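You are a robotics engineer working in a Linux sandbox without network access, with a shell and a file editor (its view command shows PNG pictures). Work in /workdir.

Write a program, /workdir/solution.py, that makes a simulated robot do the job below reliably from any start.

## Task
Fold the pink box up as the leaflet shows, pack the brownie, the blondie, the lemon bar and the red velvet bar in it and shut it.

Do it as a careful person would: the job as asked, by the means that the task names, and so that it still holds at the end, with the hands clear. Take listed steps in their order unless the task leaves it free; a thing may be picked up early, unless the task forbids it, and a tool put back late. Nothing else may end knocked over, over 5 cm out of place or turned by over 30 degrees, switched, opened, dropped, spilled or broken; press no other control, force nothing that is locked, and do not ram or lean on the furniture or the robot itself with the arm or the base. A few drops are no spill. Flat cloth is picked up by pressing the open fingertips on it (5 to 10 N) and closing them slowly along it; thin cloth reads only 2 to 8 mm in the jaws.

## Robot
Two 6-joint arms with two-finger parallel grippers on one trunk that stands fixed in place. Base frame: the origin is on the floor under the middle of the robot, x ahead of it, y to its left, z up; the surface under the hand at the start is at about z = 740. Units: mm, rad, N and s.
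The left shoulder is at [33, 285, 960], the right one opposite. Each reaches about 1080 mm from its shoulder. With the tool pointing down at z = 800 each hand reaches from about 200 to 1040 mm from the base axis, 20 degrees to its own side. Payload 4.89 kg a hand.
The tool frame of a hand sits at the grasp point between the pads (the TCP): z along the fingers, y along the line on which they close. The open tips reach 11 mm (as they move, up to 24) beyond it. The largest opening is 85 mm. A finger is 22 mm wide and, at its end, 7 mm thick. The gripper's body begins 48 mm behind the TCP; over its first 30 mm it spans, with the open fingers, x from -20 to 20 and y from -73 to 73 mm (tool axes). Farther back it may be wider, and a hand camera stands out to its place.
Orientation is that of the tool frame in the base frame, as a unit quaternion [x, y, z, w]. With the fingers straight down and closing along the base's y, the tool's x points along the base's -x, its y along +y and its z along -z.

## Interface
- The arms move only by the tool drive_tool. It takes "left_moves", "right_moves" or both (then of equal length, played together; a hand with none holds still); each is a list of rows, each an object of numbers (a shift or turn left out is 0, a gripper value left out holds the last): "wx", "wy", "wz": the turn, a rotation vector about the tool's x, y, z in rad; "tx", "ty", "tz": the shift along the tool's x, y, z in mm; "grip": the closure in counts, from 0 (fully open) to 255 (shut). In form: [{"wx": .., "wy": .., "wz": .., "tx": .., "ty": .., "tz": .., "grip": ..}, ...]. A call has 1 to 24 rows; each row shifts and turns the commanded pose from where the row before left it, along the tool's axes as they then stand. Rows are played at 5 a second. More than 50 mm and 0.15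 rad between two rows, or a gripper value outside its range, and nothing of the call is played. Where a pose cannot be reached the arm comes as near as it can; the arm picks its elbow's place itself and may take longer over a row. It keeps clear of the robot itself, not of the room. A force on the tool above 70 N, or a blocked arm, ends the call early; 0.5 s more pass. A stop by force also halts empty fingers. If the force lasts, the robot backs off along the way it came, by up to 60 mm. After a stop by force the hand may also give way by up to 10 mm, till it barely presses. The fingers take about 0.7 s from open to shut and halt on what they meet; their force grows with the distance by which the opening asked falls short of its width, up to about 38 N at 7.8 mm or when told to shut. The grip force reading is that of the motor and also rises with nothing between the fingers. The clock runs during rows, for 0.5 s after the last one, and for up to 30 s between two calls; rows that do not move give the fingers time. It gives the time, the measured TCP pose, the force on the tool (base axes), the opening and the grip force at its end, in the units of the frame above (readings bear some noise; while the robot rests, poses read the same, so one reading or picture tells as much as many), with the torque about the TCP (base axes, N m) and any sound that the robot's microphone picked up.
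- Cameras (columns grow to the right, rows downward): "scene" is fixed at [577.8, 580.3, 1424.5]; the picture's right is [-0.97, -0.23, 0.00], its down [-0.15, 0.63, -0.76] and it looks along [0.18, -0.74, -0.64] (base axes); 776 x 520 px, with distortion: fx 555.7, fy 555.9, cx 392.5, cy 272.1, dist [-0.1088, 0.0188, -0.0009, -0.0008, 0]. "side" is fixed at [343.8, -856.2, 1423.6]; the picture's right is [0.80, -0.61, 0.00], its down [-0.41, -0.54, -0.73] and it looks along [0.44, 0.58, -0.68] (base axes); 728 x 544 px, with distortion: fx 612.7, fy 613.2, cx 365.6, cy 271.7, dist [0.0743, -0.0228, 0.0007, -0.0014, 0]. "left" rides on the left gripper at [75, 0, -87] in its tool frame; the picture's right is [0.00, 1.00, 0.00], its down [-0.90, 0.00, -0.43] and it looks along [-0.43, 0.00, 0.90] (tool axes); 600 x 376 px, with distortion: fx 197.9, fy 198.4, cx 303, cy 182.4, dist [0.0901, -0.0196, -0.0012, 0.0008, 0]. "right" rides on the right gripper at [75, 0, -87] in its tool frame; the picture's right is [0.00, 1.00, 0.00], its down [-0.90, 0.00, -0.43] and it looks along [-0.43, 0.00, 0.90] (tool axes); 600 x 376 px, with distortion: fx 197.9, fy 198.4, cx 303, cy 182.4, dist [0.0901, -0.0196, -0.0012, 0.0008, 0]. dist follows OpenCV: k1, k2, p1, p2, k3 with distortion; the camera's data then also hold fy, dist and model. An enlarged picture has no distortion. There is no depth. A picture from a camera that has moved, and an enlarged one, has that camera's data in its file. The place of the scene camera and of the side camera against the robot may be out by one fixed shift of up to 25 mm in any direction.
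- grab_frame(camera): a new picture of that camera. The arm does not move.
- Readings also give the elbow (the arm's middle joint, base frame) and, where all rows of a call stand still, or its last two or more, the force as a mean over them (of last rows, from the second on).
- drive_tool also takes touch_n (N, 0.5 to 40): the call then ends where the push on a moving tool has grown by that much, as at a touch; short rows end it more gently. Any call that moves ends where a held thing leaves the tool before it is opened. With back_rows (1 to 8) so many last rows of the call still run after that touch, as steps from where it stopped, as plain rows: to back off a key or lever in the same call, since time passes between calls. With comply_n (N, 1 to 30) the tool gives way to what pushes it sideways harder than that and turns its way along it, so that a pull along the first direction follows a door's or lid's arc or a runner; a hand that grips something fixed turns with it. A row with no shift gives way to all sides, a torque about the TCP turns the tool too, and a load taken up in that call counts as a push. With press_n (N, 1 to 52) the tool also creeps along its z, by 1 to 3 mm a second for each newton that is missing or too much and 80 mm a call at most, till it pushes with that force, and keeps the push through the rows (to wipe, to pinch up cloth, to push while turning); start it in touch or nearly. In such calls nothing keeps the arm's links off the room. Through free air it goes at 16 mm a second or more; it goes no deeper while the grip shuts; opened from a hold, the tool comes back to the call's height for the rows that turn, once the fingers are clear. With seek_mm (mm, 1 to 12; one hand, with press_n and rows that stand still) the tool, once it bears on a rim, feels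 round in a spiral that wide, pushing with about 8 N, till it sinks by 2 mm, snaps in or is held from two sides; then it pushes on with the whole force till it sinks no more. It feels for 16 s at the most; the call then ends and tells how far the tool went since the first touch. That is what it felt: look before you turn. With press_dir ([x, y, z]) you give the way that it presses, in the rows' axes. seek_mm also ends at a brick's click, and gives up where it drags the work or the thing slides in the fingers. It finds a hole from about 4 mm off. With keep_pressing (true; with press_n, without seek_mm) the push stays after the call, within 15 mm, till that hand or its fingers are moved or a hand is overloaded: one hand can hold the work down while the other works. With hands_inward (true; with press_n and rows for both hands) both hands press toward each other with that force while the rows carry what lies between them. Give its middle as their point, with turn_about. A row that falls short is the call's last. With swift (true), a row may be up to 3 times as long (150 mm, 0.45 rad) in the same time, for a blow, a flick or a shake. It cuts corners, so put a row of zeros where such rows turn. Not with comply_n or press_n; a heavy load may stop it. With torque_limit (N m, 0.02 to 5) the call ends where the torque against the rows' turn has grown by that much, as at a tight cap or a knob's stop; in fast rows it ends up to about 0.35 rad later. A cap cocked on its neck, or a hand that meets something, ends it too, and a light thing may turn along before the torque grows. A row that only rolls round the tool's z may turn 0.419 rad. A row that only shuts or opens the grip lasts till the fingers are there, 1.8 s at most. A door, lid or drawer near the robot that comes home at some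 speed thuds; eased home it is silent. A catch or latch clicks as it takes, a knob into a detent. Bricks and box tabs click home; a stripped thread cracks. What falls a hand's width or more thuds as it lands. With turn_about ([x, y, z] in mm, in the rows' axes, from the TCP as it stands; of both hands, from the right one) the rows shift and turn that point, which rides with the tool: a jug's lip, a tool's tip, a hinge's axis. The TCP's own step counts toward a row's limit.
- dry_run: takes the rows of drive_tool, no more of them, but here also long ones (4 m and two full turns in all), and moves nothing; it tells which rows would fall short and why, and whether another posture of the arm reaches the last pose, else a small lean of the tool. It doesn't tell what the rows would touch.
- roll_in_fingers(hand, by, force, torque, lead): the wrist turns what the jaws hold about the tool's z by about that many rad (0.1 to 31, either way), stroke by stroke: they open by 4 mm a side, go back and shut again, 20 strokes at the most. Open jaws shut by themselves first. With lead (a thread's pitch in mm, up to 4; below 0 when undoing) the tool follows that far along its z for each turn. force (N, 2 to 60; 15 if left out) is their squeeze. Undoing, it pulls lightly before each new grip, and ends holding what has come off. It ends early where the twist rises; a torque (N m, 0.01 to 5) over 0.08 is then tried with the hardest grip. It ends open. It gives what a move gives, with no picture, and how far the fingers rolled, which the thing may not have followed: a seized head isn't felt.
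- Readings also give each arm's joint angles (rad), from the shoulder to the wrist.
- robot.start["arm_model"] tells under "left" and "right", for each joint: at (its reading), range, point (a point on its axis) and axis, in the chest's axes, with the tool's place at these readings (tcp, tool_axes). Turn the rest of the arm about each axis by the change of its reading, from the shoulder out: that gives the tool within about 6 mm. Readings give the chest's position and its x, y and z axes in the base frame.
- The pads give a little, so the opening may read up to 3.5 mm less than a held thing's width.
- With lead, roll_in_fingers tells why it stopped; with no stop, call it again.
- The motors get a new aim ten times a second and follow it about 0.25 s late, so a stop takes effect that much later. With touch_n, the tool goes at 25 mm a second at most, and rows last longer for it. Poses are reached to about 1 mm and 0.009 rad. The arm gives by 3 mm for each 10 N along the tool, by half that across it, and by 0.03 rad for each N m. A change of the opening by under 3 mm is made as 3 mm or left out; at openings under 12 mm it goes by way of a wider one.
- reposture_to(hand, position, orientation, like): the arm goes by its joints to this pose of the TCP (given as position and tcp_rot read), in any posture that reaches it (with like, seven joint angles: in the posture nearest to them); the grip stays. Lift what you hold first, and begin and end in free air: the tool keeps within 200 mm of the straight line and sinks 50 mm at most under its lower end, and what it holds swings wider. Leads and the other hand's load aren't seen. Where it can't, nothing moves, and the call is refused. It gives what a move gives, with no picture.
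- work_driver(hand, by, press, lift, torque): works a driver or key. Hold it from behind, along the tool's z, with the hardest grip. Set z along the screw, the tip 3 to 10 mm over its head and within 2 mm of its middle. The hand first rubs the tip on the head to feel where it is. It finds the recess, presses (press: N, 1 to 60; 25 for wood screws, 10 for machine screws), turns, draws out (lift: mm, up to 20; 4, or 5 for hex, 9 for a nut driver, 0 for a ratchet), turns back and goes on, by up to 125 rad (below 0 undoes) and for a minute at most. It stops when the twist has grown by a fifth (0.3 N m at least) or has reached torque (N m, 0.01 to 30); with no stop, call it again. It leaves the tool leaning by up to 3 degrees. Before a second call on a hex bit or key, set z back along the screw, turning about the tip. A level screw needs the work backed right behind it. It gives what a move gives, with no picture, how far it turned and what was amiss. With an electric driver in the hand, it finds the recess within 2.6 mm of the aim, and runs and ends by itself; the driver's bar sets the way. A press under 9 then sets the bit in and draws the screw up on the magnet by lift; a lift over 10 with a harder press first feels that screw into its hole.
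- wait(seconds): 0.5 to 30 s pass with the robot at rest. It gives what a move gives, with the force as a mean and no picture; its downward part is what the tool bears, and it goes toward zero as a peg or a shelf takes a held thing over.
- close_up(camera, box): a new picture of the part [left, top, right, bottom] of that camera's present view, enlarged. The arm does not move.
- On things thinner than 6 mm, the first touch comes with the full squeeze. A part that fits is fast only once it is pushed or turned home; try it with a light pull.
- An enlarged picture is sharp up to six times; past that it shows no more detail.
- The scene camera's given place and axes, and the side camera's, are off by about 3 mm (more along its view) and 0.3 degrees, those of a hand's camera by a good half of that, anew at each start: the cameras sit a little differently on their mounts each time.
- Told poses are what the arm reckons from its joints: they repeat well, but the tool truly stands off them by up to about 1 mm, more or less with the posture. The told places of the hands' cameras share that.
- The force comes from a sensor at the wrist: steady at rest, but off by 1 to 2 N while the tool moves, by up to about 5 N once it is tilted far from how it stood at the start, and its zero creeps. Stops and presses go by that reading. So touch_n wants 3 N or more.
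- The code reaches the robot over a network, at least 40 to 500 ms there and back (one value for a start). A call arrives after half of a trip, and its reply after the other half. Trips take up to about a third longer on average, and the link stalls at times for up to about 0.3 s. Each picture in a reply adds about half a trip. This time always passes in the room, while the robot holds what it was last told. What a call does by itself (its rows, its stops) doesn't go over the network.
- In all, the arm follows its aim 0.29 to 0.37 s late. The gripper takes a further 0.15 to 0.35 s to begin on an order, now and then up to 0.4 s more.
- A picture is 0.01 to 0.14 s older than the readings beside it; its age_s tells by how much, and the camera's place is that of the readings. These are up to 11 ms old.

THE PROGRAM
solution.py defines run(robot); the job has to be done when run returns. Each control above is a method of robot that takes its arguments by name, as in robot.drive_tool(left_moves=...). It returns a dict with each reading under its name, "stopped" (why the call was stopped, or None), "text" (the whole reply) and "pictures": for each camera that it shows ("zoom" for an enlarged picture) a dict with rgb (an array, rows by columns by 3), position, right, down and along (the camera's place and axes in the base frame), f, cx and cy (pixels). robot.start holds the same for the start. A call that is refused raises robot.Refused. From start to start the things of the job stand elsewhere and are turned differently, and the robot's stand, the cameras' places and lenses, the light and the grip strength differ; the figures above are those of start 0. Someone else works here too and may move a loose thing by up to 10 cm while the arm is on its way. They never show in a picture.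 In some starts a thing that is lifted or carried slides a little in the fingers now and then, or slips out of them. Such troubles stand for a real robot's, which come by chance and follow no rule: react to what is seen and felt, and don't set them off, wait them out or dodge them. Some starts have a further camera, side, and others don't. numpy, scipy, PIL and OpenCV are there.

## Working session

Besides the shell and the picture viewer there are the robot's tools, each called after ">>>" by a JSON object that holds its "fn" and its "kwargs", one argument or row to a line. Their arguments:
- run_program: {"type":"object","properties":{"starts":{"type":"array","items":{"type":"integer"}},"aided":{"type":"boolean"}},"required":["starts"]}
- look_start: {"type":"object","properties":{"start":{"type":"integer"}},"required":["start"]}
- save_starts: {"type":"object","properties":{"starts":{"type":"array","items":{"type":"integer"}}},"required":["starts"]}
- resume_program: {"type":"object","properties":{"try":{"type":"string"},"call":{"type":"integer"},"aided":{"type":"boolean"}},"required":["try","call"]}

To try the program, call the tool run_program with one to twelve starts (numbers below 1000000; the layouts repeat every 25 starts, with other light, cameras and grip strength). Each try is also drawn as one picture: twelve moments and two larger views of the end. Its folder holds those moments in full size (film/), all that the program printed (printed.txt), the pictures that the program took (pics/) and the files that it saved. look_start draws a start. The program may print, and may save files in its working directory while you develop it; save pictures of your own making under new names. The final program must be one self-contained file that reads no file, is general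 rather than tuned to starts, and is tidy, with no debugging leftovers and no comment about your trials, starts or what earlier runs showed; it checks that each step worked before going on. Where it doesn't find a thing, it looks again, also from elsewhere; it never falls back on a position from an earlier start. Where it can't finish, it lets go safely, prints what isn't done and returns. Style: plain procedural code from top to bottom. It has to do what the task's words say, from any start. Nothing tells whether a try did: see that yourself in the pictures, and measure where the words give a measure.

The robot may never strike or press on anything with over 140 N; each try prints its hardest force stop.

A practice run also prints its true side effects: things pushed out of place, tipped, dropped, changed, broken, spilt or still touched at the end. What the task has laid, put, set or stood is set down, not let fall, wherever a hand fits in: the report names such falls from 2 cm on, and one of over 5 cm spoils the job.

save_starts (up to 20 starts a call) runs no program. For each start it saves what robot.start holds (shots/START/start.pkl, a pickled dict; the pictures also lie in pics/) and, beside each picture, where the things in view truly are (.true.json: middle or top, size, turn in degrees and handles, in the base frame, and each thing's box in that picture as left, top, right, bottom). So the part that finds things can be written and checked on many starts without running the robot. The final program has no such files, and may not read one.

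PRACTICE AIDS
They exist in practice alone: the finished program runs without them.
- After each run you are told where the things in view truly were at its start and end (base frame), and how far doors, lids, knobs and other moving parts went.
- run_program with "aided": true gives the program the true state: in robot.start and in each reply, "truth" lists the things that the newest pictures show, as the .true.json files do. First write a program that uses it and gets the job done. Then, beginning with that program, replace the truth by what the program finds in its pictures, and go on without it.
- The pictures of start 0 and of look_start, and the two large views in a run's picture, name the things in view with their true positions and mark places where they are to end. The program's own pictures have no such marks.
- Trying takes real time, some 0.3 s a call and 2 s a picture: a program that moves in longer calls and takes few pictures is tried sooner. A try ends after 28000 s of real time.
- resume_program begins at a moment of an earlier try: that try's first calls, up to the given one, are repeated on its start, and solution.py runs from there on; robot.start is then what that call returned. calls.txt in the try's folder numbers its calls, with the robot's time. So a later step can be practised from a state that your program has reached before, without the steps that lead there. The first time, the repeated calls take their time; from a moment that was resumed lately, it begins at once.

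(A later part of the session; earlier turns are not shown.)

>>> {"fn": "run_program", "kwargs": {
  "starts": [6,31,56],
  "aided": true
}}

```text
start 6: the program ran to its end; ended at 32 s after 16 calls; force stops 0; side effects: treat box is still touched; picture: runs/015_start6/film.png
truly, at the start (base frame, mm): pink box middle [737.0, -62.0, 741.0], turned 175.0 degrees; brownie middle [864.0, 246.0, 753.0], turned -81.0 degrees; pink box inside top [737.0, -64.0, 743.0], turned 175.0 degrees; blondie middle [919.0, 82.0, 753.0], turned -46.0 degrees; lemon bar middle [739.0, 204.0, 753.0], turned -145.0 degrees; red velvet bar middle [673.0, 279.0, 753.0], turned -77.0 degrees; teal stop peg middle [750.0, 445.0, 761.0], turned 180.0 degrees; peg block middle [750.0, 445.0, 747.0], turned -90.0 degrees; letter t tile middle [715.0, 515.0, 752.0], turned -102.0 degrees; letter a tile middle [785.0, 515.0, 752.0], turned -70.0 degrees; pink box right back ear middle [621.0, -165.0, 741.0], turned to 0.0 degrees (shut 90.0, open 0.0); letter y tile middle [855.0, 515.0, 752.0], turned -74.0 degrees; pink box right side middle [630.0, -54.0, 741.0], turned to -0.0 degrees (shut 90.0, open 0.0); pink box right lid wing middle [622.0, -276.0, 741.0], turned to 0.0 degrees (shut 90.0, open 0.0); letter n tile middle [835.0, 585.0, 752.0], turned -108.0 degrees; pink box inner wall middle [751.0, 107.0, 741.0], turned to -0.0 degrees (shut 90.0, open 0.0)
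truly, at the end (base frame, mm): pink box middle [738.0, -63.0, 741.0], turned 175.0 degrees; brownie middle [864.0, 246.0, 753.0], turned -81.0 degrees; pink box inside top [738.0, -65.0, 743.0], turned 175.0 degrees; blondie middle [919.0, 82.0, 753.0], turned -46.0 degrees; lemon bar middle [739.0, 204.0, 753.0], turned -145.0 degrees; red velvet bar middle [673.0, 279.0, 753.0], turned -77.0 degrees; pink box right side middle [631.0, -54.0, 742.0], turned to 0.1 degrees (shut 90.0, open 0.0); pink box left side middle [845.0, -72.0, 742.0], turned to 0.6 degrees (shut 90.0, open 0.0); pink box right front ear middle [640.0, 58.0, 742.0], turned to 0.0 degrees (shut 90.0, open 0.0); pink box front wall middle [747.0, 49.0, 742.0], turned to 0.0 degrees (shut 90.0, open 0.0); pink box left front ear middle [854.0, 40.0, 742.0], turned to 0.0 degrees (shut 90.0, open 0.0); pink box left back ear middle [835.0, -183.0, 742.0], turned to 0.0 degrees (shut 90.0, open 0.0); pink box back wall middle [728.0, -175.0, 741.0], turned to 0.0 degrees (shut 90.0, open 0.0); pink box right back ear middle [622.0, -166.0, 742.0], turned to 0.0 degrees (shut 90.0, open 0.0); pink box wall top middle [749.0, 78.0, 742.0], turned to -0.0 degrees (shut 90.0, open 0.0); pink box inner wall middle [752.0, 106.0, 742.0], turned to -0.0 degrees (shut 90.0, open 0.0)
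truly, parts that move: pink box right back ear turns from 90 (shut) to 0 (open) degrees: 0 at the start, 0 to 0 on the way, 0 at the end; pink box right side turns from 90 (shut) to 0 (open) degrees: -0 at the start, -0 to 0.1 on the way, 0.1 at the end; pink box right lid wing turns from 90 (shut) to 0 (open) degrees: 0 at the start, 0 to 0 on the way, 0 at the end; pink box inner wall turns from 90 (shut) to 0 (open) degrees: -0 at the start, -0 to -0 on the way, -0 at the end; pink box left side turns from 90 (shut) to 0 (open) degrees: 0 at the start, 0 to 0.6 on the way, 0.6 at the end; pink box right front ear turns from 90 (shut) to 0 (open) degrees: -0 at the start, -0 to -0 on the way, 0 at the end; pink box front wall turns from 90 (shut) to 0 (open) degrees: -0 at the start, -0 to -0 on the way, 0 at the end; pink box left back ear turns from 90 (shut) to 0 (open) degrees: 0 at the start, 0 to 0 on the way, 0 at the end
[[-0.1 -1.  -0.1]
 [-1.   0.1  0. ]
 [ 0.   0.1 -1. ]]
z0 0.15110506133898305
4 [ 0.1  0.  -1. ] [-131.6    0.4   12.1] 85.2 {}
7 [ 0.5  0.3 -0.7] [-130.8    0.2   12.2] 85.2 {}
10 [-0.1  0.3 -0.8] [-122.1   -0.6   14.1] 85.2 {}
10 [-0.4 -0.2 -0.9] [-102.4    0.2   40.6] 85.2 {'left side': 0.6}

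start 31: the program ran to its end; ended at 44 s after 28 calls; force stops 0; side effects: treat box is still touched; picture: runs/015_start31/film.png
truly, at the start (base frame, mm): pink box middle [737.0, -62.0, 741.0], turned 175.0 degrees; brownie middle [864.0, 246.0, 753.0], turned -81.0 degrees; pink box inside top [737.0, -64.0, 743.0], turned 175.0 degrees; blondie middle [919.0, 82.0, 753.0], turned -46.0 degrees; lemon bar middle [739.0, 204.0, 753.0], turned -145.0 degrees; red velvet bar middle [673.0, 279.0, 753.0], turned -77.0 degrees; pink box right back ear middle [621.0, -165.0, 741.0], turned to 0.0 degrees (shut 90.0, open 0.0); pink box right lid wing middle [622.0, -276.0, 741.0], turned to 0.0 degrees (shut 90.0, open 0.0); pink box right side middle [630.0, -54.0, 741.0], turned to -0.0 degrees (shut 90.0, open 0.0); pink box back wall middle [728.0, -174.0, 741.0], turned to -0.0 degrees (shut 90.0, open 0.0); teal stop peg middle [750.0, 445.0, 761.0], turned 180.0 degrees; pink box lid middle [719.0, -281.0, 741.0], turned to 0.0 degrees (shut 90.0, open 0.0); peg block middle [750.0, 445.0, 747.0], turned -90.0 degrees; letter t tile middle [715.0, 515.0, 752.0], turned -102.0 degrees; pink box right front ear middle [639.0, 58.0, 741.0], turned to -0.0 degrees (shut 90.0, open 0.0); letter a tile middle [785.0, 515.0, 752.0], turned -70.0 degrees
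truly, at the end (base frame, mm): pink box middle [738.0, -63.0, 741.0], turned 175.0 degrees; brownie middle [864.0, 246.0, 753.0], turned -81.0 degrees; pink box inside top [738.0, -64.0, 743.0], turned 175.0 degrees; blondie middle [919.0, 82.0, 753.0], turned -46.0 degrees; lemon bar middle [739.0, 204.0, 753.0], turned -145.0 degrees; red velvet bar middle [673.0, 279.0, 753.0], turned -77.0 degrees; pink box front wall middle [748.0, 49.0, 742.0], turned to 0.1 degrees (shut 90.0, open 0.0); pink box left back ear middle [788.0, -154.0, 771.0], turned to 83.5 degrees (shut 90.0, open 0.0); pink box wall top middle [750.0, 78.0, 742.0], turned to -0.0 degrees (shut 90.0, open 0.0); pink box right front ear middle [641.0, 58.0, 742.0], turned to 0.1 degrees (shut 90.0, open 0.0); pink box inner wall middle [753.0, 106.0, 742.0], turned to -0.0 degrees (shut 90.0, open 0.0); pink box right side middle [632.0, -54.0, 742.0], turned to 0.2 degrees (shut 90.0, open 0.0); pink box left lid wing middle [816.0, -293.0, 742.0], turned to -0.0 degrees (shut 90.0, open 0.0); pink box back wall middle [729.0, -175.0, 742.0], turned to -0.0 degrees (shut 90.0, open 0.0); pink box left side middle [823.0, -70.0, 767.0], turned to 82.4 degrees (shut 90.0, open 0.0); pink box left front ear middle [849.0, 35.0, 764.0], turned to -37.4 degrees (shut 90.0, open 0.0)
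truly, parts that move: pink box right back ear turns from 90 (shut) to 0 (open) degrees: 0 at the start, 0 to 0.1 on the way, 0 at the end; pink box right lid wing turns from 90 (shut) to 0 (open) degrees: 0 at the start, 0 to 0 on the way, 0 at the end; pink box right side turns from 90 (shut) to 0 (open) degrees: -0 at the start, -0 to 0.2 on the way, 0.2 at the end; pink box back wall turns from 90 (shut) to 0 (open) degrees: -0 at the start, -0 to 0.1 on the way, -0 at the end; pink box lid turns from 90 (shut) to 0 (open) degrees: 0 at the start, 0 to 0 on the way, -0 at the end; pink box right front ear turns from 90 (shut) to 0 (open) degrees: -0 at the start, -0 to 0.1 on the way, 0.1 at the end; pink box left side turns from 90 (shut) to 0 (open) degrees: 0 at the start, 0 to 160.7 on the way, 82.4 at the end; pink box front wall turns from 90 (shut) to 0 (open) degrees: -0 at the start, -0 to 0.1 on the way, 0.1 at the end
[-10.8  -0.3   5. ] [-52.    0.2  29.7] {'left side': 139.8, 'left back ear': -9.2, 'left front ear': -9.2}
155 [-14.8  -1.    6.2] [-46.6   0.3  27.1] {'left side': 146.9, 'left back ear': -27.8, 'left front ear': -27.9}
165 [-10.2   2.    8.7] [-43.1   0.3  21. ] {'left side': 157.2, 'left back ear': -63.8, 'left front ear': -63.9}
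172 [-8.4  3.1 14.3] [-41.3   0.2  17.7] {'left side': 160.7, 'left back ear': -76.9, 'left front ear': -76.9}
back {'left side': 89.1, 'left back ear': -37.4, 'left front ear': -37.4}
ear 90 [-0.6  1.8  0.2] {'left back ear': 93.7, 'left side': 92.0, 'left front ear': -37.4}
  back {'left back ear': 47.2, 'left side': 88.9, 'left front ear': -37.4}
ear 130 [0.4 0.8 0.5] {'left back ear': 133.7, 'left side': 88.6, 'left front ear': -37.4}
  back {'left back ear': 69.6, 'left side': 84.9, 'left front ear': -37.4}
ear 160 [ 1.4 -0.1 -0.7] {'left back ear': 158.6, 'left side': 82.4, 'left front ear': -37.4}
  back {'left back ear': 83.5, 'left side': 82.4, 'left front ear': -37.4}

start 56: the program ran to its end; ended at 47 s after 31 calls; force stops 0; side effects: treat box lid is still touched; picture: runs/015_start56/film.png
truly, at the start (base frame, mm): pink box middle [737.0, -62.0, 741.0], turned 175.0 degrees; brownie middle [864.0, 246.0, 753.0], turned -81.0 degrees; pink box inside top [737.0, -64.0, 743.0], turned 175.0 degrees; blondie middle [919.0, 82.0, 753.0], turned -46.0 degrees; lemon bar middle [739.0, 204.0, 753.0], turned -145.0 degrees; red velvet bar middle [673.0, 279.0, 753.0], turned -77.0 degrees; pink box right lid wing middle [622.0, -276.0, 741.0], turned to 0.0 degrees (shut 90.0, open 0.0); pink box lid middle [719.0, -281.0, 741.0], turned to 0.0 degrees (shut 90.0, open 0.0); pink box right back ear middle [621.0, -165.0, 741.0], turned to 0.0 degrees (shut 90.0, open 0.0); pink box back wall middle [728.0, -174.0, 741.0], turned to -0.0 degrees (shut 90.0, open 0.0); pink box right front ear middle [639.0, 58.0, 741.0], turned to -0.0 degrees (shut 90.0, open 0.0); pink box lid flap middle [711.0, -383.0, 741.0], turned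 to 0.0 degrees (shut 90.0, open 0.0); pink box left lid wing middle [816.0, -292.0, 741.0], turned to 0.0 degrees (shut 90.0, open 0.0); pink box inner wall middle [751.0, 107.0, 741.0], turned to -0.0 degrees (shut 90.0, open 0.0); pink box left back ear middle [835.0, -182.0, 741.0], turned to 0.0 degrees (shut 90.0, open 0.0); pink box wall top middle [748.0, 78.0, 741.0], turned to -0.0 degrees (shut 90.0, open 0.0)
truly, at the end (base frame, mm): pink box middle [736.0, -101.0, 742.0], turned 176.0 degrees; brownie middle [864.0, 246.0, 753.0], turned -81.0 degrees; pink box inside top [735.0, -103.0, 743.0], turned 176.0 degrees; blondie middle [919.0, 82.0, 753.0], turned -46.0 degrees; lemon bar middle [739.0, 204.0, 753.0], turned -145.0 degrees; red velvet bar middle [673.0, 279.0, 753.0], turned -77.0 degrees; pink box lid middle [719.0, -320.0, 741.0], turned to 0.0 degrees (shut 90.0, open 0.0); pink box lid flap middle [712.0, -421.0, 748.0], turned to 18.5 degrees (shut 90.0, open 0.0); pink box right lid wing middle [623.0, -316.0, 742.0], turned to 0.9 degrees (shut 90.0, open 0.0); pink box left lid wing middle [816.0, -330.0, 742.0], turned to 0.5 degrees (shut 90.0, open 0.0); pink box back wall middle [727.0, -213.0, 741.0], turned to -0.1 degrees (shut 90.0, open 0.0); pink box right back ear middle [621.0, -205.0, 742.0], turned to 0.3 degrees (shut 90.0, open 0.0); pink box left back ear middle [834.0, -221.0, 742.0], turned to 0.2 degrees (shut 90.0, open 0.0); pink box right side middle [629.0, -94.0, 742.0], turned to 0.3 degrees (shut 90.0, open 0.0); pink box left side middle [842.0, -109.0, 742.0], turned to 0.3 degrees (shut 90.0, open 0.0); pink box front wall middle [744.0, 11.0, 742.0], turned to 0.0 degrees (shut 90.0, open 0.0)
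truly, parts that move: pink box right lid wing turns from 90 (shut) to 0 (open) degrees: 0 at the start, 0 to 0.9 on the way, 0.9 at the end; pink box lid turns from 90 (shut) to 0 (open) degrees: 0 at the start, 0 to 0.1 on the way, 0 at the end; pink box right back ear turns from 90 (shut) to 0 (open) degrees: 0 at the start, 0 to 0.3 on the way, 0.3 at the end; pink box back wall turns from 90 (shut) to 0 (open) degrees: -0 at the start, -0.1 to -0 on the way, -0.1 at the end; pink box right front ear turns from 90 (shut) to 0 (open) degrees: -0 at the start, -0 to -0 on the way, -0 at the end; pink box lid flap turns from 90 (shut) to 0 (open) degrees: 0 at the start, 0 to 98.9 on the way, 18.5 at the end; pink box left lid wing turns from 90 (shut) to 0 (open) degrees: 0 at the start, 0 to 0.5 on the way, 0.5 at the end; pink box inner wall turns from 90 (shut) to 0 (open) degrees: -0 at the start, -0 to -0 on the way, -0 at the end
0 z0 2.5000000000000497 [0.  2.1 9.8] [-1.1 -3.8  7.3] 85.8
  <6>  {} [736, -74, 741] 175.0  LF[ 0.4  0.  -0.5] RF[-0.3 -0.4 -0.6]
255 z0 2.700239948411138 [ 3.9  0.2 10.8] [ 0.1 -4.8  9.4] 0.0
  <12>  {} [736, -89, 742] 176.0  LF[ 0.9 -0.1 -1. ] RF[-0.2 -0.9  0. ]
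0 z0 2.6001793497570027 [ 4.4  0.  24.7] [  1.5 -10.2  22.4] 87.0
  stopped: stopped in row 2 (right hand): the held thing left the tool; the commanded pose is now the measured one
  <18>  {'right lid wing': 0.9} [735, -101, 742] 176.0  LF[ 0.5  0.8 -0.3] RF[-0.1 -0.8 -0.3]
[20]  t=33 L err[ 0.8  0.5 24.8] F[-6.8  2.7 41.1] w0.0 R err[-0.1  0.  -0.7] F[ 0.3  0.7 -0.3] w0.0
[ 0.8 11.6  3.2] {'lid flap': 33.8, 'right lid wing': 0.9}
[-0.4  3.9  2.6] {'lid flap': 98.9, 'right lid wing': 0.9}
back {'lid flap': 49.0, 'right lid wing': 0.9}
flat [ 0.6 -3.1  4.4] {'right lid wing': 0.9}
back {'lid flap': 18.5, 'right lid wing': 0.9}
```

```bash
cd /workdir && ls -la . dev runs && cat dev/lib.py && cat b.py
```

```text
.:
total 68
drwxr-xr-x  7 agent agent  4096 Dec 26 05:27 .
drwxr-xr-x 22 root  root   4096 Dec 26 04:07 ..
-rw-r--r--  1 agent agent   398 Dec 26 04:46 b.py
-rwxr-xr-x  1 agent agent    89 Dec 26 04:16 b.sh
drwxr-xr-x  2 agent agent  4096 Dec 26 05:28 dev
-rw-r--r--  1 agent agent   900 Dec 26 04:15 geo.py
-rw-r--r--  1 agent agent  1197 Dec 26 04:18 ortho.py
drwxr-xr-x  2 agent agent  4096 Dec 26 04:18 pics
drwxr-xr-x 18 agent agent  4096 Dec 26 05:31 runs
drwxr-xr-x 20 agent agent  4096 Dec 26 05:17 shots
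-rw-r--r--  1 agent agent  1083 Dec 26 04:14 show.py
-rw-r--r--  1 agent agent 11149 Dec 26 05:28 solution.py
drwxr-xr-x  3 agent agent  4096 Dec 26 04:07 start0
-rw-r--r--  1 agent agent   620 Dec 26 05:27 t1.py

dev:
total 40
drwxr-xr-x 2 agent agent 4096 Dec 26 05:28 .
drwxr-xr-x 7 agent agent 4096 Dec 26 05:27 ..
-rw-r--r-- 1 agent agent  920 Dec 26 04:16 e1.py
-rw-r--r-- 1 agent agent 1613 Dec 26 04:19 e2.py
-rw-r--r-- 1 agent agent 1757 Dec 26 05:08 e3.py
-rw-r--r-- 1 agent agent 3702 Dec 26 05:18 e4.py
-rw-r--r-- 1 agent agent 4020 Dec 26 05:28 e5.py
-rw-r--r-- 1 agent agent 2429 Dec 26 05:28 kin.py
-rw-r--r-- 1 agent agent 7129 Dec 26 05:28 lib.py

runs:
total 72
drwxr-xr-x 18 agent agent 4096 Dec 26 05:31 .
drwxr-xr-x  7 agent agent 4096 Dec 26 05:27 ..
drwxr-xr-x  4 agent agent 4096 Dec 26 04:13 002_start0
drwxr-xr-x  4 agent agent 4096 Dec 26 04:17 004_start4
drwxr-xr-x  4 agent agent 4096 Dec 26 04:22 005_start6
drwxr-xr-x  4 agent agent 4096 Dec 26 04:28 006_start6
drwxr-xr-x  4 agent agent 4096 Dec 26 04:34 007_start6
drwxr-xr-x  4 agent agent 4096 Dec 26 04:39 008_start6
drwxr-xr-x  4 agent agent 4096 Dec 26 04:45 009_start6
drwxr-xr-x  4 agent agent 4096 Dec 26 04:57 010_start6
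drwxr-xr-x  4 agent agent 4096 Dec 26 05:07 011_start6
drwxr-xr-x  4 agent agent 4096 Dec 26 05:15 012_start6
drwxr-xr-x  4 agent agent 4096 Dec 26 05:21 014_start31
drwxr-xr-x  4 agent agent 4096 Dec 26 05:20 014_start56
drwxr-xr-x  4 agent agent 4096 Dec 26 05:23 014_start6
drwxr-xr-x  4 agent agent 4096 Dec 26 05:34 015_start31
drwxr-xr-x  4 agent agent 4096 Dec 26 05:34 015_start56
drwxr-xr-x  4 agent agent 4096 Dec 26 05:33 015_start6
import numpy as np, pickle, cv2, time
from scipy.spatial.transform import Rotation as Rot
np.set_printoptions(precision=1, suppress=True, linewidth=200)
HANDS = ('left', 'right')
class S: pass
RESUME = None

def pose(p, R):
    T = np.eye(4); T[:3, :3] = R; T[:3, 3] = p
    return T
def unit(v):
    v = np.asarray(v, float); return v / np.linalg.norm(v)
def rot(axis, deg):
    return Rot.from_rotvec(unit(axis) * np.radians(deg)).as_matrix()
def axes(z, x=None, y=None):
    z = unit(z)
    if x is not None:
        y = unit(np.cross(z, x)); x = np.cross(y, z)
    else:
        x = unit(np.cross(y, z)); y = np.cross(z, x)
    return np.column_stack([x, y, z])
def measured(h):
    return pose(S.r[h + '_position'], Rot.from_quat(S.r[h + '_tcp_rot']).as_matrix())
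def force(h): return np.array(S.r[h + '_ft_force'])
def init(robot):
    S.robot = robot; S.r = robot.start; S.truth = {}
    S.cmd = {h: measured(h) for h in HANDS}
    S.n = 0
    note(robot.start)
    S.cams = {}; S.log = {}
    if RESUME:
        d = pickle.loads(bytes.fromhex(RESUME)); S.__dict__.keys()
        for k, v in d.items(): setattr(S, k, v)
def checkpoint():
    S.log[S.n] = pickle.dumps({k: v for k, v in vars(S).items() if k not in ('robot', 'r', 'log', 'cams') and not k.startswith('__')}).hex()
def run(robot):
    init(robot)
    try: main(robot)
    finally: pickle.dump(S.log, open('state.pkl', 'wb'))
def note(r):
    for t in r.get('truth') or []: S.truth[t['name']] = t
def call(name, **kw):
    t0 = time.time(); r = getattr(S.robot, name)(**kw); S.n += 1
    open('real.txt', 'a').write(f'{S.n} {name} {time.time()-t0:.1f} {r.get("time")} {extra(r)}\n')
    if 'left_position' in r: S.r = r
    note(r)
    return r
def between(A, B, s):
    w = Rot.from_matrix(A[:3, :3].T @ B[:3, :3]).as_rotvec()
    return pose(A[:3, 3] + s * (B[:3, 3] - A[:3, 3]), A[:3, :3] @ Rot.from_rotvec(w * s).as_matrix())
def gap(A, B):
    return np.linalg.norm(A[:3, 3] - B[:3, 3]), Rot.from_matrix(A[:3, :3].T @ B[:3, :3]).magnitude()
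def row(A, B, g=None):
    D = np.linalg.inv(A) @ B
    w = Rot.from_matrix(D[:3, :3]).as_rotvec()
    r = dict(zip(('wx', 'wy', 'wz', 'tx', 'ty', 'tz'), map(float, (*w, *D[:3, 3]))))
    if g is not None: r['grip'] = float(g)
    return r
def go(left=None, right=None, step=40, turn=0.14, grip=None, hold=0, **opt):
    """left/right: pose or list of poses (equal length)"""
    paths = {h: (p if isinstance(p, list) else [p]) for h, p in (('left', left), ('right', right)) if p is not None}
    grip = grip or {}
    for h in grip:
        if h not in paths: paths[h] = [S.cmd[h]] * max([len(p) for p in paths.values()] + [1])
    N = max(len(p) for p in paths.values())
    seq = {h: [S.cmd[h]] for h in paths}
    for i in range(N):
        n = 1
        for h, p in paths.items():
            d, a = gap(seq[h][-1], p[min(i, len(p) - 1)])
            n = max(n, int(np.ceil(d / step - 1e-6)), int(np.ceil(a / turn - 1e-6)))
        for h, p in paths.items():
            A = seq[h][-1]
            seq[h] += [between(A, p[min(i, len(p) - 1)], (k + 1) / n) for k in range(n)]
    for h in seq: seq[h] += [seq[h][-1]] * hold
    M = len(next(iter(seq.values()))) - 1
    for a in range(0, M, 24):
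        b = min(a + 24, M)
        kw = {h + '_moves': [row(s[k], s[k + 1], grip.get(h)) for k in range(a, b)] for h, s in seq.items()}
        r = call('drive_tool', **kw, **opt)
        for h in seq: S.cmd[h] = seq[h][b]
        short = [l for l in r['text'].split('\n') if 'short' in l or 'out of reach' in l or 'clear' in l]
        if short: print('  SHORT', short)
        if r['stopped'] or short or 'press_n' in opt or 'comply_n' in opt:
            for h in (HANDS if r['stopped'] else seq): S.cmd[h] = measured(h)
        checkpoint()
        if r['stopped']:
            if 'touch_n' not in opt: print('  stopped:', r['stopped'][:145])
            return r
    return r
def moved(T, d):
    T = T.copy(); T[:3, 3] += d; return T
def boxframe():
    b = S.truth['pink box']; a = np.radians(b['yaw'])
    return pose([b['centre'][0], b['centre'][1], 740], rot([0, 0, 1], b['yaw']))
def angles():
    return {n[9:]: t['now'] for n, t in S.truth.items() if 'now' in t and 'pink' in n}
def st(tag=''):
    print(f"[{S.n}] {tag} t={S.r['time']:.0f}", *[f"{h[0].upper()} err{measured(h)[:3,3]-S.cmd[h][:3,3]} F{force(h)} w{S.r[h+'_width']}" for h in HANDS])
def project(pic, P):
    d = np.atleast_2d(P) - np.array(pic['position'])
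    z = d @ np.array(pic['along']); x = d @ np.array(pic['right']) / z; y = d @ np.array(pic['down']) / z
    if pic.get('dist') is not None:
        k1, k2, p1, p2, k3 = pic['dist']; r2 = x * x + y * y; k = 1 + k1 * r2 + k2 * r2 ** 2 + k3 * r2 ** 3
        x, y = x * k + 2 * p1 * x * y + p2 * (r2 + 2 * x * x), y * k + p1 * (r2 + 2 * y * y) + 2 * p2 * x * y
    return np.column_stack([pic['f'] * x + pic['cx'], pic.get('fy', pic['f']) * y + pic['cy']])
def zoom_at(cam, P, half):
    if cam not in S.cams:
        S.cams[cam] = S.robot.start['pictures'].get(cam) or call('grab_frame', camera=cam)['pictures'][cam]
    pic = dict(S.cams[cam])
    if cam in HANDS:
        T = measured(cam); R = T[:3, :3]
        pic.update(position=T[:3, 3] + R @ [75, 0, -87], right=R @ [0, 1, 0], down=R @ [-.903, 0, -.43], along=R @ [-.43, 0, .903])
    H, W = pic['rgb'].shape[:2]
    c = project(pic, P)[0]
    k = pic['f'] * half / np.linalg.norm(np.array(P) - pic['position'])
    box = [max(0, c[0] - k * W / H), max(0, c[1] - k), min(W, c[0] + k * W / H), min(H, c[1] + k)]
    return call('close_up', camera=cam, box=[int(v) for v in box])

def extra(r):
    return [l for l in r['text'].split('\n') if not l.startswith(('left_', 'right_', 'chest', 'time')) and 'joints allow' not in l]

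def tip(B, p, z, x=None, y=None):
    """pose with the shut tip's middle at p, all in the box frame B"""
    R = axes(z, x=x, y=y)
    return B @ pose(np.array(p, float) - R @ [0, 0, 24], R)
def snap(tag='', cam='scene', half=170, at=(0, 0, 20), keys=None):
    r = zoom_at(cam, (S.B @ [*at, 1])[:3], half)
    a = {t['name'][9:]: t['now'] for t in r.get('truth', []) if 'now' in t and 'pink' in t['name'] and abs(t['now']) > 0.5}
    b = S.truth['pink box']
    print(f'  <{S.n}> {tag}', a, [int(c) for c in b['centre']], b['yaw'], b['tilt'] or '', *[f"{h[0].upper()}F{S.B[:3,:3].T@force(h)}" for h in HANDS])
    return a
def bf(h): return S.B[:3, :3].T @ force(h)
def btip(h, off=(0, 0, 24)): return (np.linalg.inv(S.B) @ measured(h) @ [*off, 1])[:3]
def ang(cam='scene', half=170, at=(0, 0, 20)):
    r = zoom_at(cam, (S.B @ [*at, 1])[:3], half)
    return {t['name'][9:]: t['now'] for t in r.get('truth', []) if 'now' in t and 'pink' in t['name'] and abs(t['now']) > 0.5}
def tipz(w): return np.sqrt(57.5 ** 2 - (w / 2 - 5.7) ** 2) - 33.2
def at(B, p, off, z, x=None, y=None):
    R = axes(z, x=x, y=y)
    return B @ pose(np.array(p, float) - R @ np.array(off, float), R)
def cnt(w): return round(float(np.interp(w, [0, 4.8, 18.5, 31.1, 45.1, 52.5, 65.1, 85.2], [255, 240, 200, 160, 120, 100, 60, 0])))
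def sind(a): return np.sin(np.radians(a))
def cosd(a): return np.cos(np.radians(a))
import sys, pickle, glob
args=sys.argv[1:]
res=None
if args[0]=='-r':
    d=glob.glob(f'/workdir/runs/{int(args[1]):03d}_*')[0]; res=pickle.load(open(d+'/state.pkl','rb'))[int(args[2])]; args=args[3:]
s=''.join(open(f).read() for f in ['/workdir/dev/lib.py']+args)
if res: s=s.replace('RESUME = None','RESUME = '+repr(res))
open('/workdir/solution.py','w').write(s)
compile(s,'solution.py','exec')
```

```bash
cd /workdir && cat dev/e5.py && cat dev/kin.py && cat ortho.py
```

```text
def T1(robot):
    S.B=B=boxframe()
    H=tip(B,[50,0,3],[-0.45,0.7,-0.75],y=[-1,0,0])
    off=(0,-42.6,11.2)
    def L(u,z): return at(B,[u,0,z],off,[0.07,0,-1],y=[1,0,0])
    print(L(0,0)[:3,:3])
    go(left=moved(H,[0,0,100]),right=moved(L(-140,0),[0,0,120]),grip={'left':255,'right':0})
    go(left=moved(H,[0,0,-12]),right=L(-140,5),step=25)
    go(right=L(-140,-3),step=2,touch_n=3); z0=btip('right',off)[2]; print('z0',z0)
    go(left=moved(S.cmd['left'],[0,0,-12]),right=L(-136,z0+.2),hold=2)
    Lh=52; u0=-132.5
    def arc(a): return L(u0+Lh*(1-cosd(a)),z0+Lh*sind(a))
    for pn,amax in ((4,14),(7,14),(10,14),(10,50)):
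        go(right=[L(-138,z0+5),L(-136,z0),L(u0,z0)],step=10)
        go(right=[arc(0)]*4+[arc(a) for a in np.linspace(0,amax,amax//4+1)[1:]],press_n=pn,press_dir=[0,1,0]); print(pn,bf('right'),btip('right',off),S.r['right_width'],ang())
def T2(robot):
    S.B=B=boxframe()
    H=tip(B,[40,0,3],[-0.45,0.7,-0.75],y=[-1,0,0])
    def L(u,z,v=0): return tip(B,[u-11,v,z],[0,0,-1],x=[1,0,0])
    go(left=moved(H,[0,0,100]),right=moved(L(-140,0),[0,0,120]),grip={'left':255,'right':255})
    go(left=moved(H,[0,0,-17]),right=L(-140,0.5),step=25)
    z0=0.5; Lh=52; u0=-131
    def arc(a): return L(u0+Lh*(1-cosd(a)),z0+Lh*sind(a))
    go(right=L(u0,z0),step=5)
    go(right=[arc(0)]*3+[arc(a) for a in np.linspace(0,30,9)[1:]],press_n=18,press_dir=[1,0,0])
    def on(a,r=35): return -81.4-r*cosd(a)-1.5*sind(a),1.5+r*sind(a)-1.5*cosd(a)
    go(right=[L(-140,30),L(-138,1),L(-132,1)]+[arc(a) for a in (8,16,24,32,40)]+[L(-108,33),L(-83,30)]+[L(*on(b,42)) for b in (110,130,145)],step=20); print(bf('right'),btip('right',(11,0,24)),ang())
    for b in (155,165,172):
        go(right=L(*on(b,45)),hold=2); print(b,bf('right'),btip('right',(11,0,24)),ang())
    go(right=[L(*on(b,42)) for b in (145,120,90)]+[L(-95,45)],step=25); print('back',ang())
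    # back ear of the left side: hinge at u=-83, v=83.2
    def E(a,r=42,z=22):
        p=np.array([-83+r*sind(a)-12*cosd(a),83.2+r*cosd(a)+12*sind(a),z]); return tip(B,p,[0,0,-1],x=[1,0,0])
    go(left=[moved(H,[0,0,20]),tip(B,[30,-60,25],[-0.2,0.6,-0.75],y=[-1,0,0]),tip(B,[30,-60,-8],[-0.2,0.6,-0.75],y=[-1,0,0])])
    go(right=[L(-120,70),moved(E(-60),[0,0,50]),E(-60)])
    for a in (90,130,160):
        go(right=[E(b) for b in np.arange(-20,a+1,10)],hold=1); print('ear',a,bf('right'),ang())
        go(right=[E(b) for b in np.arange(a,-21,-30)]); print('  back',ang())
def T3(robot):
    S.B=B=boxframe()
    for g,dz,f in ((0,11.2,10),(255,24,10),(0,11.2,25)):
        S.B=B=boxframe()
        def L(v,z): return at(B,[0,v,z],(0,0,dz),[0,0,-1],x=[1,0,0])
        go(right=[L(150,60),L(150,10)],grip={'right':g})
        go(right=L(150,-2),step=2,touch_n=3); z0=btip('right',(0,0,dz))[2]
        go(right=L(150,z0-f/2.1),hold=2); f0=bf('right')
        go(right=L(170,z0-f/2.1),step=4,hold=2); print(g,'z0',z0,f0,bf('right'),S.r['right_width']); 
        go(right=L(170,40)); snap()
    B=S.B=boxframe()
    # unfold law on the lid flap
    H=tip(B,[0,250,3],[-0.2,0.8,-0.75],y=[-1,0,0])
    def L(v,z): return tip(B,[0,v+11,z],[0,0,-1],x=[0,1,0])
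    go(left=moved(H,[0,0,100]),right=moved(L(352,0),[0,0,120]),grip={'left':255,'right':255})
    go(left=moved(H,[0,0,-17]),right=L(352,0.5),step=25); st()
    z0=0.5; Lh=43; u0=342
    def arc(a): return L(u0-Lh*(1-cosd(a)),z0+Lh*sind(a))
    k=dict(at=(0,300,10),half=120)
    go(right=L(u0,z0),step=5)
    go(right=[arc(0)]*3+[arc(a) for a in np.linspace(0,30,9)[1:]],press_n=18,press_dir=[-1,0,0]); print(bf('right'),ang(**k))
    go(right=[L(350,25),L(349,1),L(343,1)]+[arc(a) for a in (8,16,24,32,40)]+[L(322,28),L(302,25)],step=20,hold=2); print(bf('right'),ang(**k))
    go(right=[L(340,28),L(340,60),L(290,60)]); print('back',ang(**k))
    go(right=[L(305,40),L(312,20),L(320,12),L(322,3)],step=10,hold=2); print('flat',bf('right'),ang(**k))
    go(right=L(322,60)); print('back',ang(**k))
def main(robot):
    {677:T1,636:T2,539:T3}[int(robot.start['left_position'][0])](robot)
import numpy as np, pickle
from scipy.spatial.transform import Rotation as Rot
AM = pickle.load(open('/workdir/shots/0/start.pkl','rb'))['arm_model']
J = [0,1,3,4,5,6]
def rod(a,t):
    K=np.array([[0,-a[2],a[1]],[a[2],0,-a[0]],[-a[1],a[0],0]]); return np.eye(3)+np.sin(t)*K+(1-np.cos(t))*K@K
def fk(h,q):
    m=AM[h]; R=np.eye(3); t=np.array([0,0,960.]); P=[];A=[]
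    for k,j in enumerate(J):
        p=np.array(m['point'][j]); a=np.array(m['axis'][j]); a=a/np.linalg.norm(a)
        P.append(R@p+t); A.append(R@a)
        Q=rod(a,q[k]-m['at'][j]); t=t+R@(p-Q@p); R=R@Q
    T=np.eye(4); T[:3,:3]=R@np.array(m['tool_axes']).T; T[:3,3]=R@np.array(m['tcp'])+t
    return T,np.array(P),np.array(A)
def q0(h): return np.array(AM[h]['at'])[J]
def lim(h): return np.array(AM[h]['range'])[J]
def ik(h,T,q=None,it=40):
    q=q0(h) if q is None else q.copy(); L=lim(h)
    for i in range(it):
        F,P,A=fk(h,q)
        e=np.r_[T[:3,3]-F[:3,3],300*Rot.from_matrix(T[:3,:3]@F[:3,:3].T).as_rotvec()]
        if np.linalg.norm(e)<0.2: break
        Jm=np.vstack([np.cross(A,F[:3,3]-P).T,300*A.T])
        d=Jm.T@np.linalg.solve(Jm@Jm.T+25*np.eye(6),e)
        d*=min(1,0.4/np.abs(d).max())
        q=np.clip(q+d,L[:,0],L[:,1])
    return q,np.linalg.norm(e)
def tipz(w): return np.sqrt(57.5**2-(w/2-5.7)**2)-33.2
def caps(h,q,w=0):
    """name, a, b, r"""
    T,P,A=fk(h,q); R=T[:3,:3]; p=T[:3,3]; z=R[:,2]; W=p-242*z
    t=lambda *v:p+R@np.array(v,float)
    n=(P[3]-P[4]); n/=np.linalg.norm(n); m=W-P[4]; m/=np.linalg.norm(m)
    e=P[2]-n*131
    C=[('upper',P[1],e,55),('elbow',e,P[2],60),('fore',P[2],P[3],42),('w1',P[3]+n*15,P[4],45),('w2',P[4]-m*15,W,42),('w3',W-z*15,t(0,0,-130),42),('body',t(0,0,-130),t(0,0,-85),38),
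       ('cam',t(78,0,-90),t(78,0,-92),22),('camarm',t(30,0,-120),t(75,0,-95),10)]
    tz=tipz(w); y=w/2
    for s in (1,-1):
        for x in (-6,6):
            C.append(('pad',t(x,s*(y+4),tz-5),t(x,s*(y+6),tz-38),5))
        C.append(('link',t(0,s*(y+9),tz-42),t(0,s*13,-70),13))
        C.append(('link',t(0,s*(y+26),tz-48),t(0,s*(50+y*.3),-68-0*y),13))
    return C
def segd(a,b,c,d):
    s=np.linspace(0,1,9)[:,None]; p=a+(b-a)*s
    v=d-c; k=np.clip((p-c)@v/max(v@v,1e-9),0,1); return np.linalg.norm(p-c-k[:,None]*v,axis=1).min()
def clear(C1,C2):
    return min((segd(a,b,c,d)-r-s,n,m) for n,a,b,r in C1 for m,c,d,s in C2)
def lowest(C): return min((min(a[2],b[2])-r-740,n) for n,a,b,r in C if n!='pad')
import numpy as np, json, cv2, sys
sys.path.insert(0,'dev'); from lib import *
def load(f):
    j=json.load(open(f.replace('.png','.json'))); j['rgb']=cv2.imread(f)[:,:,::-1]; return j
def ortho(pic,B,u0,u1,v0,v1,z,s):
    U,V=np.meshgrid(np.arange(u0,u1,1/s),np.arange(v0,v1,1/s),indexing='ij')
    P=np.stack([U.ravel(),V.ravel(),np.full(U.size,z),np.ones(U.size)],1)@B.T
    q=project(pic,P[:,:3]).reshape(*U.shape,2).astype(np.float32)
    return cv2.remap(np.ascontiguousarray(pic['rgb']),q[...,0],q[...,1],cv2.INTER_CUBIC)
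if __name__=='__main__':
    B=pose([773,-297,740],rot([0,0,1],159))
    for n,(v0,v1) in (('003',(-210,100)),('011',(60,370))):
        im=ortho(load(f'runs/004_start4/pics/{n}_zoom.png'),B,-150,150,v0,v1,3,4)[:,:,::-1].copy()
        for u in range(-140,150,20):
            y=int((u+150)*4); cv2.line(im,(0,y),(12,y),(255,0,0),1); cv2.putText(im,str(u),(14,y+4),0,.4,(255,0,0),1)
            for v in range(v0+10,v1,20): cv2.circle(im,(int((v-v0)*4),y),1,(255,0,0),-1)
        for v in range(v0+10,v1,20):
            x=int((v-v0)*4); cv2.line(im,(x,0),(x,12),(255,0,0),1); cv2.putText(im,str(v),(x-10,24),0,.4,(255,0,0),1)
        cv2.imwrite(f'pics/o{n}.png',im)
```

```bash
cd /workdir && ls start0/pics pics runs/015_start31 runs/015_start31/* && cat shots/6/pics/000_scene.true.json | head -c 5000
```

```text
runs/015_start31/calls.txt
runs/015_start31/film.png
runs/015_start31/printed.txt
runs/015_start31/real.txt
runs/015_start31/solution.py
runs/015_start31/state.pkl

pics:
g.png
o003.png
o011.png
ov0.png
ov1.png
ov2.png

runs/015_start31:
calls.txt
film
film.png
pics
printed.txt
real.txt
solution.py
state.pkl

runs/015_start31/film:
00_0s.png
01_7s.png
02_7s.png
03_15s.png
04_21s.png
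05_21s.png
06_28s.png
07_28s.png
08_34s.png
09_41s.png
10_41s.png
11_44s.png

runs/015_start31/pics:
000_left.json
000_left.png
000_right.json
000_right.png
000_scene.json
000_scene.png
000_side.json
000_side.png
008_zoom.json
008_zoom.png
010_zoom.json
010_zoom.png
012_zoom.json
012_zoom.png
014_zoom.json
014_zoom.png
017_zoom.json
017_zoom.png
022_zoom.json
022_zoom.png
024_zoom.json
024_zoom.png
027_zoom.json
027_zoom.png
029_zoom.json
029_zoom.png
032_zoom.json
032_zoom.png
034_zoom.json
034_zoom.png

start0/pics:
000_left.json
000_left.png
000_right.json
000_right.png
000_scene.json
000_scene.png
000_side.json
000_side.png
{"time_s": 0.0, "things": [{"name": "pink box", "centre": [737.0, -62.0, 741.0], "size": [163.0, 173.0, 3.0], "yaw": 175.0, "tilt": 0, "foot_top_z": [740.0, 743.0], "box": [314, 248, 408, 334]}, {"name": "brownie", "centre": [864.0, 246.0, 753.0], "size": [46.0, 46.0, 26.0], "yaw": -81.0, "tilt": 0, "foot_top_z": [740.0, 765.0], "box": [364, 156, 388, 179]}, {"name": "pink box inside", "top": [737.0, -64.0, 743.0], "size": [136.0, 136.0], "yaw": 175.0}, {"name": "blondie", "centre": [919.0, 82.0, 753.0], "size": [46.0, 46.0, 26.0], "yaw": -46.0, "tilt": 0, "foot_top_z": [740.0, 765.0], "box": [407, 200, 433, 226]}, {"name": "lemon bar", "centre": [739.0, 204.0, 753.0], "size": [46.0, 46.0, 26.0], "yaw": -145.0, "tilt": 0, "foot_top_z": [740.0, 765.0], "box": [316, 179, 342, 204]}, {"name": "red velvet bar", "centre": [673.0, 279.0, 753.0], "size": [46.0, 46.0, 26.0], "yaw": -77.0, "tilt": 0, "foot_top_z": [740.0, 765.0], "box": [283, 164, 308, 188]}, {"name": "teal stop peg", "centre": [750.0, 445.0, 761.0], "size": [22.0, 22.0, 30.0], "yaw": 180.0, "tilt": 0, "foot_top_z": [746.0, 776.0], "box": [307, 115, 317, 127]}, {"name": "peg block", "centre":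 [750.0, 445.0, 747.0], "size": [40.0, 40.0, 14.0], "yaw": -90.0, "tilt": 0, "foot_top_z": [740.0, 754.0], "box": [303, 118, 322, 135]}, {"name": "letter t tile", "centre": [715.0, 515.0, 752.0], "size": [22.0, 32.0, 24.0], "yaw": -102.0, "tilt": 0, "foot_top_z": [740.0, 763.0], "box": [289, 105, 301, 118]}, {"name": "letter a tile", "centre": [785.0, 515.0, 752.0], "size": [22.0, 32.0, 24.0], "yaw": -70.0, "tilt": 0, "foot_top_z": [740.0, 763.0], "box": [313, 99, 327, 113]}, {"name": "pink box right back ear", "centre": [621.0, -165.0, 741.0], "handles": [[624.0, -187.0, 741.0]], "moves": "turns", "axis": [-1.0, 0.08, 0.0], "pivot": [623.0, -137.0, 741.0], "now": 0.0, "shut_open": [90.0, 0.0], "box": [303, 332, 330, 364]}, {"name": "letter y tile", "centre": [855.0, 515.0, 752.0], "size": [22.0, 32.0, 24.0], "yaw": -74.0, "tilt": 0, "foot_top_z": [740.0, 763.0], "box": [338, 94, 352, 107]}, {"name": "pink box right side", "centre": [630.0, -54.0, 741.0], "moves": "turns", "axis": [0.08, 1.0, 0.0], "pivot": [656.0, -56.0, 741.0], "now": -0.0, "shut_open": [90.0, 0.0], "box": [291, 263, 327, 338]}, {"name": "pink box right lid wing", "centre": [622.0, -276.0, 741.0], "handles": [[606.0, -287.0, 741.0]], "moves": "turns", "axis": [0.08, 1.0, 0.0], "pivot": [643.0, -275.0, 741.0], "now": 0.0, "shut_open": [90.0, 0.0], "box": [316, 360, 348, 438]}, {"name": "letter n tile", "centre": [835.0, 585.0, 752.0], "size": [22.0, 32.0, 24.0], "yaw": -108.0, "tilt": 0, "foot_top_z": [740.0, 763.0], "box": [326, 81, 338, 92]}, {"name": "pink box inner wall", "centre": [751.0, 107.0, 741.0], "handles": [[752.0, 124.0, 741.0]], "moves": "turns", "axis": [1.0, -0.08, 0.0], "pivot": [748.0, 82.0, 741.0], "now": -0.0, "shut_open": [90.0, 0.0], "box": [311, 211, 382, 240]}]}
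```

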